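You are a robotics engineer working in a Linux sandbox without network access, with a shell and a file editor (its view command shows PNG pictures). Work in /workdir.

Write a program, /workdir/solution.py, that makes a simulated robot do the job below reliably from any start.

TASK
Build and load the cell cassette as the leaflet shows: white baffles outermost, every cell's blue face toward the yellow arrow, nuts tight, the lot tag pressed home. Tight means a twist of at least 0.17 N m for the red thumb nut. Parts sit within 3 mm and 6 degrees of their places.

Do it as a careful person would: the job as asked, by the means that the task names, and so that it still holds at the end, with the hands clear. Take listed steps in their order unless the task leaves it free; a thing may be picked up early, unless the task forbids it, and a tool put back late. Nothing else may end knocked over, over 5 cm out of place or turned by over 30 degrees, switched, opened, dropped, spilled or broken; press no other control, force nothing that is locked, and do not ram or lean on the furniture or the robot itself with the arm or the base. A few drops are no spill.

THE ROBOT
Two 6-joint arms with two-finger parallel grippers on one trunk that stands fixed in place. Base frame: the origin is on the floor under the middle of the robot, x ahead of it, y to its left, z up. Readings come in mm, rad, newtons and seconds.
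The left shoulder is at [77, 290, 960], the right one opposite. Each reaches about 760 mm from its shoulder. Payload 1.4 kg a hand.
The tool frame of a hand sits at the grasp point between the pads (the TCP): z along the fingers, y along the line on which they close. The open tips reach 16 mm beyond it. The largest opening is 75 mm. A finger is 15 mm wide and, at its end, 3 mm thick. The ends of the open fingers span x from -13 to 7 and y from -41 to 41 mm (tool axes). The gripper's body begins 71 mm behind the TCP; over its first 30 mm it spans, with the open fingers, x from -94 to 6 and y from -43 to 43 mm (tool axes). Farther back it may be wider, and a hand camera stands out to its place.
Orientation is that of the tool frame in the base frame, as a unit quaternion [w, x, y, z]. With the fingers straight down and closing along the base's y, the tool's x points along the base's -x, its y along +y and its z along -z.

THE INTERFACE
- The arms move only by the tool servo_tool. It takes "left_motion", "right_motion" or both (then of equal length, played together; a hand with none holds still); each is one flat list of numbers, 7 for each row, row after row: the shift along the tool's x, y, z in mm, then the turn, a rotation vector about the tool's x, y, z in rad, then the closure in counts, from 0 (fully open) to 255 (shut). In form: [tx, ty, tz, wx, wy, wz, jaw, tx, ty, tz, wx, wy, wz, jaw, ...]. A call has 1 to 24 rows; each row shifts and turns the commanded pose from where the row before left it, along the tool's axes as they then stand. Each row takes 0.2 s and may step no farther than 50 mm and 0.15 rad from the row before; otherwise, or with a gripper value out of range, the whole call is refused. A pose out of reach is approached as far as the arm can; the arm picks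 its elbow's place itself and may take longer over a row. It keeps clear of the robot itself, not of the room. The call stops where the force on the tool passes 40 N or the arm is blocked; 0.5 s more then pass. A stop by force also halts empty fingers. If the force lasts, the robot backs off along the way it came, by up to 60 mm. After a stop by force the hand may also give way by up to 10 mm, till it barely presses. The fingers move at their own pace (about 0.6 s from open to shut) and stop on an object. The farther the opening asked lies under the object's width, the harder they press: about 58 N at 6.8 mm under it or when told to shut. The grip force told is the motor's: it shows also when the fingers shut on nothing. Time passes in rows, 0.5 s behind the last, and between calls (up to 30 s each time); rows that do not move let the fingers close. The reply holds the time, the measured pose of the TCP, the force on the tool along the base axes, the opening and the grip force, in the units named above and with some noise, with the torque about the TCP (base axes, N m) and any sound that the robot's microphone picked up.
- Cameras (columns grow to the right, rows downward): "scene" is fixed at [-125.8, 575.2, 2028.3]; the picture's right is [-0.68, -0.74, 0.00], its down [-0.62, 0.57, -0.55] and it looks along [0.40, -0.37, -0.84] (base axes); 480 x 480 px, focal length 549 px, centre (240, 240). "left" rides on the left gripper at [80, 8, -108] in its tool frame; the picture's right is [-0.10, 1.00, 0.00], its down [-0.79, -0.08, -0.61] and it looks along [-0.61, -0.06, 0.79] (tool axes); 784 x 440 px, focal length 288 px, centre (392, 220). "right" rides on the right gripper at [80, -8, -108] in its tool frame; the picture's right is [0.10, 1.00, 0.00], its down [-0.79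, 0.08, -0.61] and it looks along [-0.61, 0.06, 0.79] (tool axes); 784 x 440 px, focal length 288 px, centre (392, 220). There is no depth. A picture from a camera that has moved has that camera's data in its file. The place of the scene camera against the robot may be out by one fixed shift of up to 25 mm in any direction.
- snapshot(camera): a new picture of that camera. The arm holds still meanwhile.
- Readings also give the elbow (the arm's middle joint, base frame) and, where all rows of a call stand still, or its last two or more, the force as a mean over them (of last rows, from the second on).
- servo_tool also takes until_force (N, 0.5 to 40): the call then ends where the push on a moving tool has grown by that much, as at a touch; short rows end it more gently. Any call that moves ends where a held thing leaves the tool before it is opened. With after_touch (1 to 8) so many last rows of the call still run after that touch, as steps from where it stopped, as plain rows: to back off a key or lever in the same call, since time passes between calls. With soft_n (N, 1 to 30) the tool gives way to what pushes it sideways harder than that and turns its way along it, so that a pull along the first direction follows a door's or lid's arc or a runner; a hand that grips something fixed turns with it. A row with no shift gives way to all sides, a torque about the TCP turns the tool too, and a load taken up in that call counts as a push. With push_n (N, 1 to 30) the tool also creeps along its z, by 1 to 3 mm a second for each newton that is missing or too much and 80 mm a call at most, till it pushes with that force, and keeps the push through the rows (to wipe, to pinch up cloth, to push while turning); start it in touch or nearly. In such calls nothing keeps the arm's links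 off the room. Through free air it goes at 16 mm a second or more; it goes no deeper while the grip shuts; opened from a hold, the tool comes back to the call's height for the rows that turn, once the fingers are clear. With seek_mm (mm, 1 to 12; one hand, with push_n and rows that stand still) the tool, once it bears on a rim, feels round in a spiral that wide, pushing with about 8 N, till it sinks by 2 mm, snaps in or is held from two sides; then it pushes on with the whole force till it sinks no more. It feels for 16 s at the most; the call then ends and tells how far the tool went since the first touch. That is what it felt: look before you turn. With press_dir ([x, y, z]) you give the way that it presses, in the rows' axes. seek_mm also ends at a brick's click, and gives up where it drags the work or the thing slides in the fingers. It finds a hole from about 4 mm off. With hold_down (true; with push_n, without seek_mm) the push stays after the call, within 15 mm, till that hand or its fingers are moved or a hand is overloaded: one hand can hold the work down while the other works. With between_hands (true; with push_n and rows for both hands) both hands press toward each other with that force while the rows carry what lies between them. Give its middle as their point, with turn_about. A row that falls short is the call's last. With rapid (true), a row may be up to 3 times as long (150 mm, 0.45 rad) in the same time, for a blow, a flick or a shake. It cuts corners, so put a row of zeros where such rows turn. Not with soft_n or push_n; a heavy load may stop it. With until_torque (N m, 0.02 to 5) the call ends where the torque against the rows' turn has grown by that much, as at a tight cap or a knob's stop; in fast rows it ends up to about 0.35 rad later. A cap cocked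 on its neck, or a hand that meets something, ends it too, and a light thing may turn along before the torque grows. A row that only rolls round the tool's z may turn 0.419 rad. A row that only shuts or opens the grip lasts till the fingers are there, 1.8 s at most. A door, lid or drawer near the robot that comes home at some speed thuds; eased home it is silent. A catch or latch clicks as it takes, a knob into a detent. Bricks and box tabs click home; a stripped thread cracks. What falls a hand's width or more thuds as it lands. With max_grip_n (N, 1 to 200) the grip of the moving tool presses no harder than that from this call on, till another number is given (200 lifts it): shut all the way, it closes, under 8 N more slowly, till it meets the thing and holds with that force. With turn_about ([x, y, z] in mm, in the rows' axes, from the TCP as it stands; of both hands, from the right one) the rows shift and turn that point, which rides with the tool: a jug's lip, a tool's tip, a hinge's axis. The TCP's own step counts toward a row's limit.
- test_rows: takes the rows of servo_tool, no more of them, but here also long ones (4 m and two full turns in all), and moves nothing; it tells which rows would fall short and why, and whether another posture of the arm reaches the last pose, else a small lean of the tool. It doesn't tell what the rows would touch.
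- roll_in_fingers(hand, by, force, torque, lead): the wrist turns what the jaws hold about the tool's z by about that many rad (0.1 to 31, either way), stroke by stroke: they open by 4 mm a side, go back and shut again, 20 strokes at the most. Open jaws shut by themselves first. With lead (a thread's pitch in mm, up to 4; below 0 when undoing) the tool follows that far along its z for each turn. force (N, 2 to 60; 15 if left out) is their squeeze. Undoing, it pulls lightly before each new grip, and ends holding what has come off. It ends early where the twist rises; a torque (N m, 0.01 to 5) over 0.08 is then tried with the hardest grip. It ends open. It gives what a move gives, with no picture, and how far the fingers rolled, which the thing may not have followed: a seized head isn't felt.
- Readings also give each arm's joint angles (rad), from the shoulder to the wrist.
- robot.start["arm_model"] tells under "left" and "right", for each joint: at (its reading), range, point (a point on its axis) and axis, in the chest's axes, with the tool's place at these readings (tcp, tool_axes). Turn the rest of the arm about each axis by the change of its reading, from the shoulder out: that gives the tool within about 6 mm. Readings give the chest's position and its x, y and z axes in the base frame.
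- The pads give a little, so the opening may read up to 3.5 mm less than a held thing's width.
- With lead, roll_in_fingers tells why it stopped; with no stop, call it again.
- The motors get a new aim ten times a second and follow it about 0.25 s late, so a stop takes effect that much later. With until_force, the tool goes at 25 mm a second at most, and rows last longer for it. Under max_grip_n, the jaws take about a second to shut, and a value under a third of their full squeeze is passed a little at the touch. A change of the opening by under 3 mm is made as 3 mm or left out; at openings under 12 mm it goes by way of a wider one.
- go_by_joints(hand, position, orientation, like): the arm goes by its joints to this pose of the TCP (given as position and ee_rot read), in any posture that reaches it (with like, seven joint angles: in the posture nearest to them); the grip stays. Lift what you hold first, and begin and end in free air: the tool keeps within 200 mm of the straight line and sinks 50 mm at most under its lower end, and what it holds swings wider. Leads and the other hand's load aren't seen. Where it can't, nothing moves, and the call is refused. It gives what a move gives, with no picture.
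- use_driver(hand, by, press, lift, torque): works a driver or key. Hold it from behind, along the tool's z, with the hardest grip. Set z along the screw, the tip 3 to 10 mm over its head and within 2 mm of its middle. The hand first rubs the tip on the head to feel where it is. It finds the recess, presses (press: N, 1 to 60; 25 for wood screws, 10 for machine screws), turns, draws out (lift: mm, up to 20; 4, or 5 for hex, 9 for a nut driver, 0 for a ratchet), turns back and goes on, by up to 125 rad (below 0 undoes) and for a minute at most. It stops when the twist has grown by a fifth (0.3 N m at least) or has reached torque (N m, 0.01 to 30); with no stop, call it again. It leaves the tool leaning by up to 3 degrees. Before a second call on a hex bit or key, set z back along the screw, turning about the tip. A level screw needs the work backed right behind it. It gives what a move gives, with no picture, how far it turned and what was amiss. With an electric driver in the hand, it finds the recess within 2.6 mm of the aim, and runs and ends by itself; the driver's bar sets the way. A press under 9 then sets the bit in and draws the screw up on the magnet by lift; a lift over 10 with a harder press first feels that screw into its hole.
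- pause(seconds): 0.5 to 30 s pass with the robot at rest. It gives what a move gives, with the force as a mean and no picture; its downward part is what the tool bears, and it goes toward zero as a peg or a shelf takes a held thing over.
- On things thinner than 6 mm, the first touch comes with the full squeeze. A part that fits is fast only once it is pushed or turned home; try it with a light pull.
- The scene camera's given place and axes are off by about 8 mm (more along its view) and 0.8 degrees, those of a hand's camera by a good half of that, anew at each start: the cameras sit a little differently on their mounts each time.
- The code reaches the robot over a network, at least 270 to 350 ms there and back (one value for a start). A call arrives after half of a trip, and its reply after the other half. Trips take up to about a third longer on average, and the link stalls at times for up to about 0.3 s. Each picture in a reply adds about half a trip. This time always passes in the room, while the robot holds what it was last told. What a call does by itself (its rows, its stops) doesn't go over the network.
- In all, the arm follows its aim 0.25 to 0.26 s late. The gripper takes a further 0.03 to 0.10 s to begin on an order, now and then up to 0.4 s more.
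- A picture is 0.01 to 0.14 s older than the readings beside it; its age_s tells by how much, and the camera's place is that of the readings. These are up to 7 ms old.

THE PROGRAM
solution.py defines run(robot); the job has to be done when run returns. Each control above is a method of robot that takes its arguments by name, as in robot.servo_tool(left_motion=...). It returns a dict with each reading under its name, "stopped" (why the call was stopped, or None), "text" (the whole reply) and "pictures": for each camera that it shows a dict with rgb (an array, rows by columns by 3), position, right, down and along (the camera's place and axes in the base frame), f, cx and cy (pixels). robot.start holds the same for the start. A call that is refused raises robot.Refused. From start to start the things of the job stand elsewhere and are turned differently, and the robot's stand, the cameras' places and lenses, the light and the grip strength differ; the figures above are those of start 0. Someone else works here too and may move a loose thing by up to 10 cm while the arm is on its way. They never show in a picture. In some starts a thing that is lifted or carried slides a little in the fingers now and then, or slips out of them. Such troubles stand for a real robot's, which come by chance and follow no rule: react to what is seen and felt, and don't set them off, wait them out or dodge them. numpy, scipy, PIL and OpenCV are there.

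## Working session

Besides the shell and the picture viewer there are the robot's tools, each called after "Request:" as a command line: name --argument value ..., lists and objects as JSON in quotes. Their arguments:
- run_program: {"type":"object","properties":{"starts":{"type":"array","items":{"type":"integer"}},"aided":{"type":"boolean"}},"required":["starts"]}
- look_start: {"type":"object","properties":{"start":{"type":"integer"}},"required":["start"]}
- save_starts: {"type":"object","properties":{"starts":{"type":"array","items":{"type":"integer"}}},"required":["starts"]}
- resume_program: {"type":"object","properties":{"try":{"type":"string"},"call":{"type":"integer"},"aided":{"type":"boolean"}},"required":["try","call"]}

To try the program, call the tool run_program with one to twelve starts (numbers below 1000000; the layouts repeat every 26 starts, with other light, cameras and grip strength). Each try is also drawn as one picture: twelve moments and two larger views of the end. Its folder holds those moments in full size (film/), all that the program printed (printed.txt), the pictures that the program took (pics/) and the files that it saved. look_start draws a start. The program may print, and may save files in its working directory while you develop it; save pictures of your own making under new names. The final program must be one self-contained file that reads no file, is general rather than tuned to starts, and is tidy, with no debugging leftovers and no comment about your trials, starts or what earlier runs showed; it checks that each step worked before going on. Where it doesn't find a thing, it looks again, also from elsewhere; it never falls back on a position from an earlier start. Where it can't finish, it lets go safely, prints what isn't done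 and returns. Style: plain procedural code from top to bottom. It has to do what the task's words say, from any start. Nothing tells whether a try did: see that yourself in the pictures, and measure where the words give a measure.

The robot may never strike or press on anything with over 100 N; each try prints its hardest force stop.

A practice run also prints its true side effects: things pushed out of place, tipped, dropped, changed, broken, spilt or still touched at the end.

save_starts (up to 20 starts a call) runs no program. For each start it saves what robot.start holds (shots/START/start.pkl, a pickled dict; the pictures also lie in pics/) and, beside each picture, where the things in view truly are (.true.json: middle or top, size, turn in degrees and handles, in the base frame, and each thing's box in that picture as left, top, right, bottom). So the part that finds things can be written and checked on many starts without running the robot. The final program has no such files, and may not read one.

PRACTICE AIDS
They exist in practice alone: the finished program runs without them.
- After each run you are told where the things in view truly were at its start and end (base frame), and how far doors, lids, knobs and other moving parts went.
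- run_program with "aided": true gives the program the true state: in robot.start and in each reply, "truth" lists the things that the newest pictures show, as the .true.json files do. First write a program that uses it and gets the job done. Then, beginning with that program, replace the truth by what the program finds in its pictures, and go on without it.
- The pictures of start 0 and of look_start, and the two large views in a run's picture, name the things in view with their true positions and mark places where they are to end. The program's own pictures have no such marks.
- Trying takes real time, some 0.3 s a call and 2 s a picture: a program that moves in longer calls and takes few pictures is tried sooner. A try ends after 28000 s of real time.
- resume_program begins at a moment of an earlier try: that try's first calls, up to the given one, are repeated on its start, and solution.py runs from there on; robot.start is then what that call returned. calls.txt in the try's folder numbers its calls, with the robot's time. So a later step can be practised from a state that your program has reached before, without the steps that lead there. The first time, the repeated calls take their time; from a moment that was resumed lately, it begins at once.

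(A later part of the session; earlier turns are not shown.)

```bash
cd /workdir && ls && wc -l src/*.py dev/*.py && cat build.py && cat dev/hooks.py
```

```text
build.py
crop.py
dev
exp
fitgeo.py
geo.py
kin.py
kin0.py
lg.sh
mdl.py
mont.py
pics
runs
shots
solution.py
src
start0
top.py
v
  140 src/10_math.py
  140 src/20_shapes.py
  190 src/30_belief.py
  266 src/40_vision.py
  190 src/45_find.py
  209 src/50_motion.py
   85 src/55_survey.py
  223 src/60_plan.py
  305 src/70_skills.py
   19 src/80_job.py
   29 dev/bun.py
   57 dev/dims.py
   37 dev/fing.py
   55 dev/hooks.py
   29 dev/lib.py
   21 dev/mock.py
   44 dev/par.py
   10 dev/replay_survey.py
   19 dev/st.py
 2068 total
"""build.py [exp.py] [state file to embed for resume_program]"""
import glob,sys,gzip,base64,pickle
src=''.join(open(f).read() for f in sorted(glob.glob('src/*.py')))
src+=open('dev/hooks.py').read()
for a in sys.argv[1:]:
    if a.endswith('.py'): src+='\n'+open(a).read()
    else:
        raw=(gzip.open if a.endswith('.gz') else open)(a,'rb').read(); n=int(a.split('/')[-1].split('_')[1])
        src+=f'\nimport base64,zlib\n_load(pickle.loads(zlib.decompress(base64.b64decode({base64.b64encode(__import__("zlib").compress(raw))!r})))); _calls[0]={n}\n'
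        src+='wake=survey=lambda robot: None\n'
src+='''
_run=run
def run(robot):
    import traceback
    try: _run(_R(robot))
    except Exception: print(traceback.format_exc()[-900:]); note(traceback.format_exc())
'''
compile(src,'solution.py','exec'); open('solution.py','w').write(src)


# DEV
import pickle, time, os
_log=open('log.txt','w'); _n=[0]; _calls=[0]
np.set_printoptions(precision=2,suppress=True,linewidth=200)
def note(*a):
    print(_calls[0],state.get('reply',{}).get('time_s'),*[round(float(x),2) if isinstance(x,(float,np.floating)) else x for x in a],file=_log,flush=True)
_EXTRA=('mounted','astray','done','home')
_DICTS=('parent','local','place_in_state','arm_error','joints','seen_from','table_colour','listed_mount','listed_shift','aim','meant','taut','droop','closure','opening','held')
def _dump():
    g=globals(); d={k:dict(g[k]) for k in _DICTS}; d['shape']=list(shape); d['leaflet']=np.float32(leaflet)
    d['state']={k:(v if k!='reply' else {a:b for a,b in v.items() if a not in('pictures','arm_model')}) for k,v in state.items()}
    for k in _EXTRA: d[k]=g[k]
    return d
def _load(d):
    g=globals()
    if 'left body' not in shape:
        listed_mount.update(d['listed_mount'])
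        for h in HANDS: add_hand(h)
    for k in _DICTS: g[k].clear(); g[k].update(d.get(k,{h:np.zeros(3) for h in HANDS}))
    for n in list(shape):
        if n not in d['shape']: del shape[n]
    for n in d['shape']:
        if n not in shape: shape[n]=MODELS[kind(n)]
    leaflet[:]=list(d['leaflet']); state.clear(); state.update(d['state'])
    for k in g.get('_EXTRA',()):
        g[k].clear(); (g[k].extend if isinstance(g[k],list) else g[k].update)(d.get(k,()))
def checkpoint(label):
    note('CHECKPOINT',label); pickle.dump(_dump(),open(f'cp_{_calls[0]:04d}_{label.replace(" ","")}.pkl','wb'))
_mv=make_view
def make_view(hand,pic,width):
    import gzip
    d=_dump(); d['pic']={k:v for k,v in pic.items() if k!='rgb'}; d['args']=(hand,width); d['leaflet']=d['leaflet'][:0]
    if _calls[0] not in _n:
        with gzip.open(f'st_{_calls[0]:04d}_{hand}.gz','wb',1) as f: pickle.dump(d,f)
    _n.append(_calls[0])
    v=_mv(hand,pic,width); v['rgb']=pic['rgb']; v['call']=_calls[0]; return v
def trace(view,label=''):
    im=cv2.resize(view['rgb'],None,fx=2,fy=2,interpolation=cv2.INTER_CUBIC); im=(255*(im/max(1,np.percentile(view['rgb'],99.5))).clip(0,1)**.7).astype(np.uint8)
    for i,n in enumerate(n for n in shape if n.split()[0] not in HANDS):
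        uv=project(view,carry(inverse(world(view['hand']+' eye'))@world(n),visible(view,n)['at']))
        for u,v in uv: cv2.circle(im,(int(((u+.5)*2-.5)*16),int(((v+.5)*2-.5)*16)),14,[(255,0,0),(0,255,0),(255,0,255)][i%3],-1,cv2.LINE_AA,4)
    im=im[::-1,::-1,::-1].copy(); cv2.putText(im,f"{view['call']} {view['hand']} {label}",(8,30),0,1,(0,255,255),2)
    cv2.imwrite(f"ov_{view['call']:04d}.jpg",im,[cv2.IMWRITE_JPEG_QUALITY,85])
class _R:
    def __init__(s,r): s.r=r; s.start=r.start; s.Refused=r.Refused
    def __getattr__(s,k):
        def f(**kw):
            o=getattr(s.r,k)(**kw); _calls[0]+=1
            if o.get('truth'): state['truth']=o['truth']
            extra=[l for l in o['text'].split('\n') if l and not l.startswith(('left','right','chest','time_s','truth','stops so far'))]
            if extra and k!='snapshot': note('TEXT',k,' | '.join(extra)[:400])
            return o
        return f
```

```bash
cd /workdir && cat src/00*.py src/10_math.py src/20_shapes.py src/30_belief.py
```

```text
"""Builds and loads the cell cassette.

Every part has a small model made of convex solids. The hand cameras fit these models to the edges
and colours in their pictures, and one Kalman filter keeps the poses of the parts together with the
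errors of the arms and of the camera mounts. Lengths are in mm, angles in rad unless they say
otherwise, and a pose is a 4 x 4 matrix.
"""
import itertools
import math

import cv2
import numpy as np
from scipy.spatial import ConvexHull
from scipy.spatial.transform import Rotation

HANDS = ("left", "right")
SIDE = {"left": 1, "right": -1}
OTHER = {"left": "right", "right": "left"}
TABLE = 740.0
DEG = math.pi / 180
X, Y, Z = 0, 1, 2
rng = np.random.default_rng(0)


# ---------------------------------------------------------------- poses

def frame(rot, at):
    m = np.eye(4)
    m[:3, :3], m[:3, 3] = rot, at
    return m


def shift(x=0.0, y=0.0, z=0.0):
    m = np.eye(4)
    m[:3, 3] = x, y, z
    return m


def turn(axis, angle):
    i, j = (axis + 1) % 3, (axis + 2) % 3
    m = np.eye(4)
    m[i, i] = m[j, j] = math.cos(angle)
    m[j, i] = math.sin(angle)
    m[i, j] = -m[j, i]
    return m


def on_table(x, y, yaw):
    return shift(x, y, TABLE) @ turn(Z, yaw)


def inverse(m):
    return frame(m[:3, :3].T, -m[:3, :3].T @ m[:3, 3])


def carry(m, points):
    return np.asarray(points, float) @ m[:3, :3].T + m[:3, 3]


def twist(v):
    """The pose that shifts by v[:3] and turns by the rotation vector v[3:]."""
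    return frame(cv2.Rodrigues(np.array(v[3:], float))[0], v[:3])


def untwist(m):
    return np.r_[m[:3, 3], Rotation.from_matrix(m[:3, :3]).as_rotvec()]


def adjoint(m):
    """Carries a small twist from the frame m into the frame in which m is given."""
    a = np.zeros((6, 6))
    a[:3, :3] = a[3:, 3:] = m[:3, :3]
    a[:3, 3:] = np.cross(m[:3, 3], m[:3, :3].T).T
    return a


def heading(m):
    return math.atan2(m[1, 0], m[0, 0])


def wrap(angle):
    return (angle + math.pi) % (2 * math.pi) - math.pi


def norm(v, axis=-1):
    return np.linalg.norm(v, axis=axis)


def spread(mm, degrees):
    """Standard deviations of a twist, from one or three shifts and one or three turns."""
    return np.r_[np.broadcast_to(mm, 3), np.broadcast_to(degrees, 3) * DEG]


DOWN = turn(Y, math.pi)


def tool_at(x, y, z, azimuth=0.0, lean=0.0):
    """A tool pose whose fingers lean from straight down toward the azimuth, away from the camera."""
    return shift(x, y, z) @ turn(Z, azimuth) @ turn(Y, -lean) @ DOWN


# ---------------------------------------------------------------- kinematics

UPPER_ARM, FOREARM, FOREARM_BEND = 264.0, math.hypot(245, 60), math.atan2(60, 245)
LOWEST = np.array([-2.0, -1.3, 0.42, -1.38, 0.2, -1.92])
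HIGHEST = np.array([2.4, 1.9, 2.8, 1.40, 2.94, 1.92])


def forward(hand, q):
    """The pose of the TCP as the robot reckons it from the six joints."""
    s = SIDE[hand]
    return (shift(60, 300 * s, 960) @ turn(Z, -s * q[0]) @ shift(20) @ turn(Y, q[1]) @ shift(z=UPPER_ARM)
            @ turn(Y, q[2] - math.pi / 2) @ shift(245, 0, 60) @ turn(Y, q[3] - math.pi / 2) @ shift(z=-74)
            @ turn(X, s * (q[4] - math.pi / 2)) @ turn(Z, s * q[5]) @ DOWN @ shift(44, 0, 166.3))


def backward(hand, tool):
    """The joints for one or many poses of the TCP. Beyond reach the elbow comes out below its straight angle."""
    s = SIDE[hand]
    tx, tz = np.moveaxis(tool[..., :3, 0], -1, 0), np.moveaxis(tool[..., :3, 2], -1, 0)
    wx, wy, wz = np.moveaxis(tool[..., :3, :] @ (-44, 0, -166.3, 1) - (60, 300 * s, 960), -1, 0)
    azimuth = np.arctan2(wy, wx)
    ca, sa = np.cos(azimuth), np.sin(azimuth)
    side = np.arcsin(np.clip(ca * tz[1] - sa * tz[0], -1, 1))
    pitch = np.arctan2(ca * tz[0] + sa * tz[1], -tz[2])
    cp, sp = np.cos(pitch), np.sin(pitch)
    out, up = np.hypot(wx, wy) - 74 * sp - 20, wz + 74 * cp
    cosine = (out ** 2 + up ** 2 - UPPER_ARM ** 2 - FOREARM ** 2) / (2 * UPPER_ARM * FOREARM)
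    bend = np.arccos(np.clip(cosine, -1, 1))
    shoulder = np.arctan2(out, up) - np.arctan2(FOREARM * np.sin(bend), UPPER_ARM + FOREARM * np.cos(bend))
    elbow = bend + FOREARM_BEND - np.maximum(0, cosine - 1)
    level = np.array([-cp * ca, -cp * sa, -sp])
    roll = np.arctan2((tx * np.cross(tz, level, axis=0)).sum(0), (tx * level).sum(0))
    return np.stack([-s * azimuth, shoulder, elbow, math.pi - pitch - shoulder - elbow,
                     math.pi / 2 + s * side, -s * roll], -1)


def leeway(q):
    """How far the joints stay inside their working range."""
    return np.minimum(q - LOWEST, HIGHEST - q).min(-1)


# ---------------------------------------------------------------- models

COLOURS = ("dark", "white", "teal", "red", "yellow", "blue", "table", "grey")


def box(x0, x1, y0, y1, z0, z1):
    return list(itertools.product((x0, x1), (y0, y1), (z0, z1)))


def slab(x, y, z0, z1):
    return box(-x, x, -y, y, z0, z1)


def tooth(x0, x1, y0, y1, z0, z1, cut0, cut1, rise):
    """A box whose top edges at both x ends are chamfered."""
    return box(x0, x1, y0, y1, z0, z1 - rise) + [(x, y, z1) for x in (x0 + cut0, x1 - cut1) for y in (y0, y1)]


def across(points):
    return [(y, x, z) for x, y, z in points]


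def circle(x, y, z, radius, n=24):
    return [(x + radius * math.cos(a), y + radius * math.sin(a), z) for a in np.arange(n) * 2 * math.pi / n]


def rod(x, radius, z0, z1, n=24):
    return circle(x, 0, z0, radius, n) + circle(x, 0, z1, radius, n)


def teeth(y0, y1, z0, z1):
    """A row of teeth that leaves nine slots."""
    return [tooth(max(22 * k + 2.5, -100), min(22 * k + 19.5, 100), y0, y1, z0, z1,
                  3 * (k > -5), 3 * (k < 4), 4) for k in range(-5, 5)]


def inside(planes, points, margin=1e-6):
    return (points @ planes[:, :3].T + planes[:, 3] < margin).all(1)


def skin(points, gap):
    """Points all over the surface of a convex solid, about a gap apart."""
    hull = ConvexHull(np.array(points, float))
    found = []
    for a, b, c in hull.points[hull.simplices]:
        n = math.ceil(max(norm(a - b), norm(b - c), norm(c - a)) / gap * 2)
        i, j = np.tril_indices(n + 1)
        found.append(a + np.outer(i / n, b - a) + np.outer(j / n, c - b))
    found = np.concatenate([hull.points] + found)
    return found[np.unique((found / gap).round(), axis=0, return_index=True)[1]]


def model(solids, marks=(), step=4.0, sharp=0.85):
    """Prepares a model from convex solids and drawn outlines, each given as (points, colour).

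    A colour may be a dict by face normal. The edges are sampled; each sample has a probe inside
    both of its faces, where the picture should show that face's colour.
    """
    hulls = [ConvexHull(np.array(points, float)) for points, _ in solids]
    planes = [np.unique(hull.equations.round(7), axis=0) for hull in hulls]
    lines = []
    for hull, (_, colour) in zip(hulls, solids):
        for i, j in np.ndindex(hull.neighbors.shape):
            other = hull.neighbors[i, j]
            normals = hull.equations[[i, other], :3]
            if other > i and normals[0] @ normals[1] < 0.99999:
                a, b = hull.points[np.delete(hull.simplices[i], j)]
                inward = np.cross(normals, b - a) / norm(b - a)
                inward *= -np.sign((inward * normals[::-1]).sum(1))[:, None]
                paint = [colour.get(tuple(n.round().astype(int))) if isinstance(colour, dict) else colour
                         for n in normals]
                inward *= np.minimum(((hull.points - a) @ inward.T).max(0) / 2, 7)[:, None]
                lines.append((a, b, normals, inward, paint, False))
    for points, colour in marks:
        points = np.array(points, float)
        for a, b in zip(points, np.roll(points, -1, 0)):
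            inward = 2 * np.cross((0, 0, 1), b - a) / norm(b - a)
            lines.append((a, b, np.eye(3)[[2, 2]], np.array([inward, inward]), [colour, None], True))
    rows = []
    for a, b, normals, inward, paint, drawn in lines:
        n = max(1, round(norm(b - a) / step))
        paint = [COLOURS.index(c) if c else -1 for c in paint]
        rows += [(a + (b - a) * (k + 0.5) / n, (b - a) / n, normals, inward, paint, drawn) for k in range(n)]
    at, along, normals, inward, paint, drawn = (np.array(column) for column in zip(*rows))
    ring = [at + 0.2 * (math.cos(a) * normals[:, 0] + math.sin(a) * inward[:, 0] / norm(inward[:, :1]))
            for a in np.arange(24) * math.pi / 12 + 0.01]
    buried = sum(np.any([inside(p, r) for p in planes], 0).astype(int) for r in ring)
    smooth = ~drawn & ((normals[:, 0] * normals[:, 1]).sum(1) > sharp)
    keep = drawn | (buried < 12) | (~smooth & (buried > 12) & (buried < 23))
    probes = at[:, None] + inward
    covered = np.any([inside(p, (probes + 0.2 * normals).reshape(-1, 3)) for p in planes], 0)
    paint[covered.reshape(-1, 2)] = -1
    boxes = np.array([(hull.min_bound, hull.max_bound) for hull in hulls])
    return {"at": at[keep], "along": along[keep], "normals": normals[keep], "probes": probes[keep],
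            "paint": paint[keep], "smooth": smooth[keep], "planes": planes, "boxes": boxes,
            "low": boxes.min((0, 1)), "high": boxes.max((0, 1)), "solids": [hull.points for hull in hulls],
            "skin": np.concatenate([skin(hull.points, 2.5 * step) for hull in hulls])}


def base_model():
    solids = [(box(-156, 130, -84, 84, 0, 10), "dark"), (box(-156, -126, -84, 84, 10, 16), "dark")]
    for k in (-1, 1):
        solids += [(t, None) for t in teeth(35 * k, 45 * k, 10, 20)]
        solids.append((rod(STUD * k, 3, 10, STUD_TOP - 0.6, 16), None))
        for x in (-STUD, STUD):
            solids.append((tooth(x + 6.5, x + 11.5, 48 * k, 72 * k, 10, 16, 2.5, 0, 3), None))
            solids.append((tooth(x - 11.5, x - 6.5, 48 * k, 72 * k, 10, 16, 0, 2.5, 3), None))
    label = [(-154, -5, 16.1), (-128, -5, 16.1), (-128, 45.4, 16.1), (-154, 45.4, 16.1)]
    return model(solids, [(label, "yellow"), (circle(*TAG_HOLE, 16.1, 4.4, 12), None)])


def finger_model(k):
    """A finger whose pad lies in the plane y = 0 and whose back is on the side k."""
    knuckle = [(9.2, 6.2 * k, -15.1), (9.2, 0, -15.1), (-20.9, 0, -7.4)]
    tip = [(8.2, 1.8 * k, 12.7), (8.2, 0, 12.7), (-3, 2 * k, 14.9), (-3, 0, 14.9), (-16.8, 0, -0.5), (-16.8, 3 * k, -0.5)]
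    root = [(9.1, 22.1 * k, -52.8), (-50, 0, -52), (9.1, 22.1 * k, -61.7), (9.2, 0, -61.7), (-57, 0, -61.7),
            (-57, 22.1 * k, -61.7)]
    return model([(tip + knuckle, "dark"), (knuckle + root, "dark")], step=2, sharp=-2)


STUD, STUD_TOP, PITCH, TAG_HOLE = 114.0, 101.0, 22.0, (-141.3, -55.3)
UP, FRONT, BACK = (0, 0, 1), (-1, 0, 0), (1, 0, 0)
MODELS = {
    "base": base_model(),
    "rack": model([(slab(104, 70, 0, 8), "dark")] + [(t, None) for k in (-1, 1) for t in teeth(40.5 * k, 50.5 * k, 8, 29)]),
    "stand": model([(slab(45, 60, 0, 8), "dark")] + [(box(x + 6.5 * i, x + 12.5 * i, 28 * k, 52 * k, 8, 23.5), "dark")
                                                     for x, i, k in itertools.product((-27, 27), (-1, 1), (-1, 1))]),
    "block": model([(slab(18, 18, 0, 16), "dark")], [(circle(0, 0, 16.1, 4.9, 12), None)], step=3),
    "end plate": model([(solid, {UP: "white"}) for solid in (
        slab(6, 84, 0, 44), across(tooth(-65, 65, -6, 6, 44, 66, 2, 2, 3)), across(tooth(76, 84, -6, 6, 44, 66, 2, 0, 3)),
        across(tooth(-84, -76, -6, 6, 44, 66, 0, 2, 3)))], [(circle(0, 0, 66.1, 3.5, 12), None)], step=3),
    "comb": model([(solid, "teal") for solid in [box(-124, 124, -8.9, 0.9, 0, 14)] + teeth(0.9, 9, 0, 14)], step=3),
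    "cell": model([(slab(2, 64, 0, 64), {UP: "white", FRONT: "blue", BACK: "grey"})], step=3),
    "baffle": model([(slab(2, 64, 0, 64), {UP: "white", FRONT: "grey", BACK: "grey"})], step=3),
    "bar": model([(slab(128, 11, 0, 10), "dark")], [(circle(k * STUD, 0, 10.1, 3.8, 12), None) for k in (-1, 1)]),
    "nut": model([(rod(0, 12.5, 5, 14), "red"), (rod(0, 6, 0, 5, 16), None)], [(circle(0, 0, 14.1, 3.1, 12), None)], step=3),
    "tag": model([(rod(0, 8.3, 0, 13), "yellow"), (rod(0, 3.8, -9, 0, 16) + circle(0, 0, -11.5, 2.4, 16), "yellow")], step=2),
}


# ---------------------------------------------------------------- what is known, and how well

parent, local, shape, place_in_state = {}, {}, {}, {}
arm_error = {hand: np.zeros(15) for hand in HANDS}
joints, seen_from, table_colour, listed_mount, listed_shift = {}, {}, {}, {}, {}
state = {"cov": np.zeros((0, 0))}
ARM_SPREAD = np.r_[np.full(6, 3.5 * DEG), np.full(3, 2 * DEG), spread(40, 0.5)]
ARM_MISFIT = spread(1.0, 0.2)


def joint_error(q, e):
    """By how much the links stand off the joint readings q, through offsets and sag."""
    upper, fore = np.sin(q[..., 1:2]) - 0.5, np.sin(q[..., 1:2] + q[..., 2:3] - FOREARM_BEND) - 0.9
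    return e[:6] + upper * (0, e[6], 0, 0, 0, 0) + fore * (0, e[7], e[8], 0, 0, 0)


def trunk_error(e):
    return shift(60, 0, 960) @ twist(e[9:]) @ shift(-60, 0, -960)


def true_tool(hand, q, error=None):
    """Where the TCP truly is at these joint readings."""
    e = arm_error[hand] if error is None else error
    return trunk_error(e) @ forward(hand, q + joint_error(q, e))


def joints_for(hand, tool):
    """The joint readings at which the TCP is truly at this pose, or at each of many."""
    e = arm_error[hand]
    q = links = backward(hand, inverse(trunk_error(e)) @ tool @ inverse(local[hand]))
    for _ in range(3):
        q = links - joint_error(q, e)
    q[..., 2] -= 5 * np.maximum(0, FOREARM_BEND + 0.08 - links[..., 2])
    return q


def set_joints(hand, q):
    joints[hand] = q
    local[hand + " arm"] = true_tool(hand, q)


def world(name):
    return local[name] if parent[name] is None else world(parent[name]) @ local[name]


def lineage(name):
    return [] if name is None else [name] + lineage(parent[name])


def family(name):
    """The things that are modelled and ride on this one, itself included."""
    return [n for n in shape if name in lineage(n)]


def put(name, holder, pose, sigma=0.0, about=None):
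    """Sets a thing's pose in its holder's frame and forgets what was known of it."""
    if name not in place_in_state:
        size, n = (15 if name.endswith(" arm") else 6), len(state["cov"])
        place_in_state[name] = slice(n, n + size)
        state["cov"] = np.pad(state["cov"], (0, size))
    parent[name], local[name] = holder, pose
    state["cov"][place_in_state[name], :] = state["cov"][:, place_in_state[name]] = 0
    loosen(name, sigma, about)


def loosen(name, sigma, about=None):
    """Adds uncertainty to a thing, along its own axes or those of a frame given in the world."""
    part = place_in_state[name]
    added = np.eye(part.stop - part.start) * np.square(sigma)
    if about is not None:
        a = adjoint(inverse(world(name)) @ about)
        added = a @ added @ a.T
    state["cov"][part, part] += added


def loosen_on_table(name, mm, degrees):
    loosen(name, spread((mm, mm, 0.1), (0.03, 0.03, degrees)), shift(*world(name)[:3, 3]))


def remember():
    return dict(local), dict(arm_error), state["cov"].copy()


def restore(memory):
    local.update(memory[0])
    arm_error.update(memory[1])
    state["cov"] = memory[2].copy()


def nudge(step):
    for name, part in place_in_state.items():
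        if name.endswith(" arm"):
            hand = name.split()[0]
            arm_error[hand] = arm_error[hand] + step[part]
            set_joints(hand, joints[hand])
        elif step[part].any():
            local[name] = local[name] @ twist(step[part])


def arm_jacobian(hand):
    back = inverse(local[hand + " arm"])
    columns = []
    for e in np.eye(15) * 1e-5:
        d = back @ true_tool(hand, joints[hand], arm_error[hand] + e)
        columns.append(np.r_[d[:3, 3], d[2, 1], d[0, 2], d[1, 0]] / 1e-5)
    return np.array(columns).T


def arm_jacobians():
    return {hand + " arm": arm_jacobian(hand) for hand in HANDS}


def sensitivity(name, eye, arms):
    """How each number of the state moves a thing against a camera, as a twist in the thing's frame."""
    a, back = np.zeros((6, len(state["cov"]))), inverse(world(name))
    for sign, leaf in ((1, name), (-1, eye)):
        for node in lineage(leaf):
            block = sign * adjoint(back @ world(node))
            a[:, place_in_state[node]] += block @ arms[node] if node in arms else block
    return a


def tie(name, eye, arms):
    """Lets a thing's place on the table share the doubt about the camera that it was read from."""
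    level, part = adjoint(inverse(world(name)) @ shift(*world(name)[:3, 3])), place_in_state[name]
    f = np.eye(len(state["cov"]))
    f[part] -= level @ np.diag([1, 1, 0, 0, 0, 1]) @ np.linalg.inv(level) @ sensitivity(name, eye, arms)
    state["cov"] = f @ state["cov"] @ f.T


def set_opening(hand, width):
    for k, name in ((1, " finger a"), (-1, " finger b")):
        local[hand + name] = shift(y=k * SIDE[hand] * width / 2)


def kind(name):
    return name.rstrip(" 0123456789")


def add(name, holder, pose, sigma=0.0, body=None):
    shape[name] = body or MODELS[kind(name)]
    put(name, holder, pose, sigma)


def hand_over(name, holder, sigma):
    """Lets a thing ride on another holder, or on none, from where it is now."""
    put(name, holder, world(name) if holder is None else inverse(world(holder)) @ world(name), sigma)


def usual_joints(hand):
    return backward(hand, tool_at(400, 220 * SIDE[hand], 860))


def doubt_arm(hand, share):
    """An arm's errors may turn the tool by degrees, but they shift the TCP only a little."""
    put(hand + " arm", None, np.eye(4), share * ARM_SPREAD)
    set_joints(hand, usual_joints(hand))
    part = place_in_state[hand + " arm"]
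    cov, slope = state["cov"][part, part], arm_jacobian(hand)[:3]
    cov -= cov @ slope.T @ np.linalg.solve(slope @ cov @ slope.T + (7 * share) ** 2 * np.eye(3), slope @ cov)


def recentre():
    """Shifts and turns all that is known so that both TCPs are about where the robot reads them."""
    believed = np.array([true_tool(hand, usual_joints(hand))[:3, 3] for hand in HANDS])
    dx, dy, _ = believed[0] - believed[1]
    move = shift(400) @ turn(Z, math.atan2(dx, dy)) @ shift(*-believed.mean(0)[:2])
    for hand in HANDS:
        e = arm_error[hand]
        arm_error[hand] = np.r_[e[:9], untwist(shift(-60, 0, -960) @ move @ trunk_error(e) @ shift(60, 0, 960))]
        doubt_arm(hand, 0.4)
    for name in shape:
        if parent[name] is None:
            put(name, None, move @ local[name])
            loosen_on_table(name, 8, 2)


def add_hand(hand):
    s = SIDE[hand]
    doubt_arm(hand, 1.0)
    put(hand, hand + " arm", np.eye(4))
    put(hand + " eye", hand, listed_mount[hand], spread((5, 5, 7), 0.6))
    add(hand + " finger a", hand, np.eye(4), body=finger_model(s))
    add(hand + " finger b", hand, np.eye(4), body=finger_model(-s))
    add(hand + " carriage", hand + " finger a", np.eye(4), body=model([(box(-50, 10, -37 * s, 23 * s, -77, -62), None)]))
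    add(hand + " body", hand, np.eye(4), body=model([(box(-94, 9, -43, 43, -240, -73), None),
                                                     (box(9, 85, 2 * s, 14 * s, -128, -114), None)], step=5))
    add(hand + " camera", hand + " eye", np.eye(4), body=model([(slab(12, 12, -26, -2), None)]))cat: 'src/00*.py': No such file or directory
```

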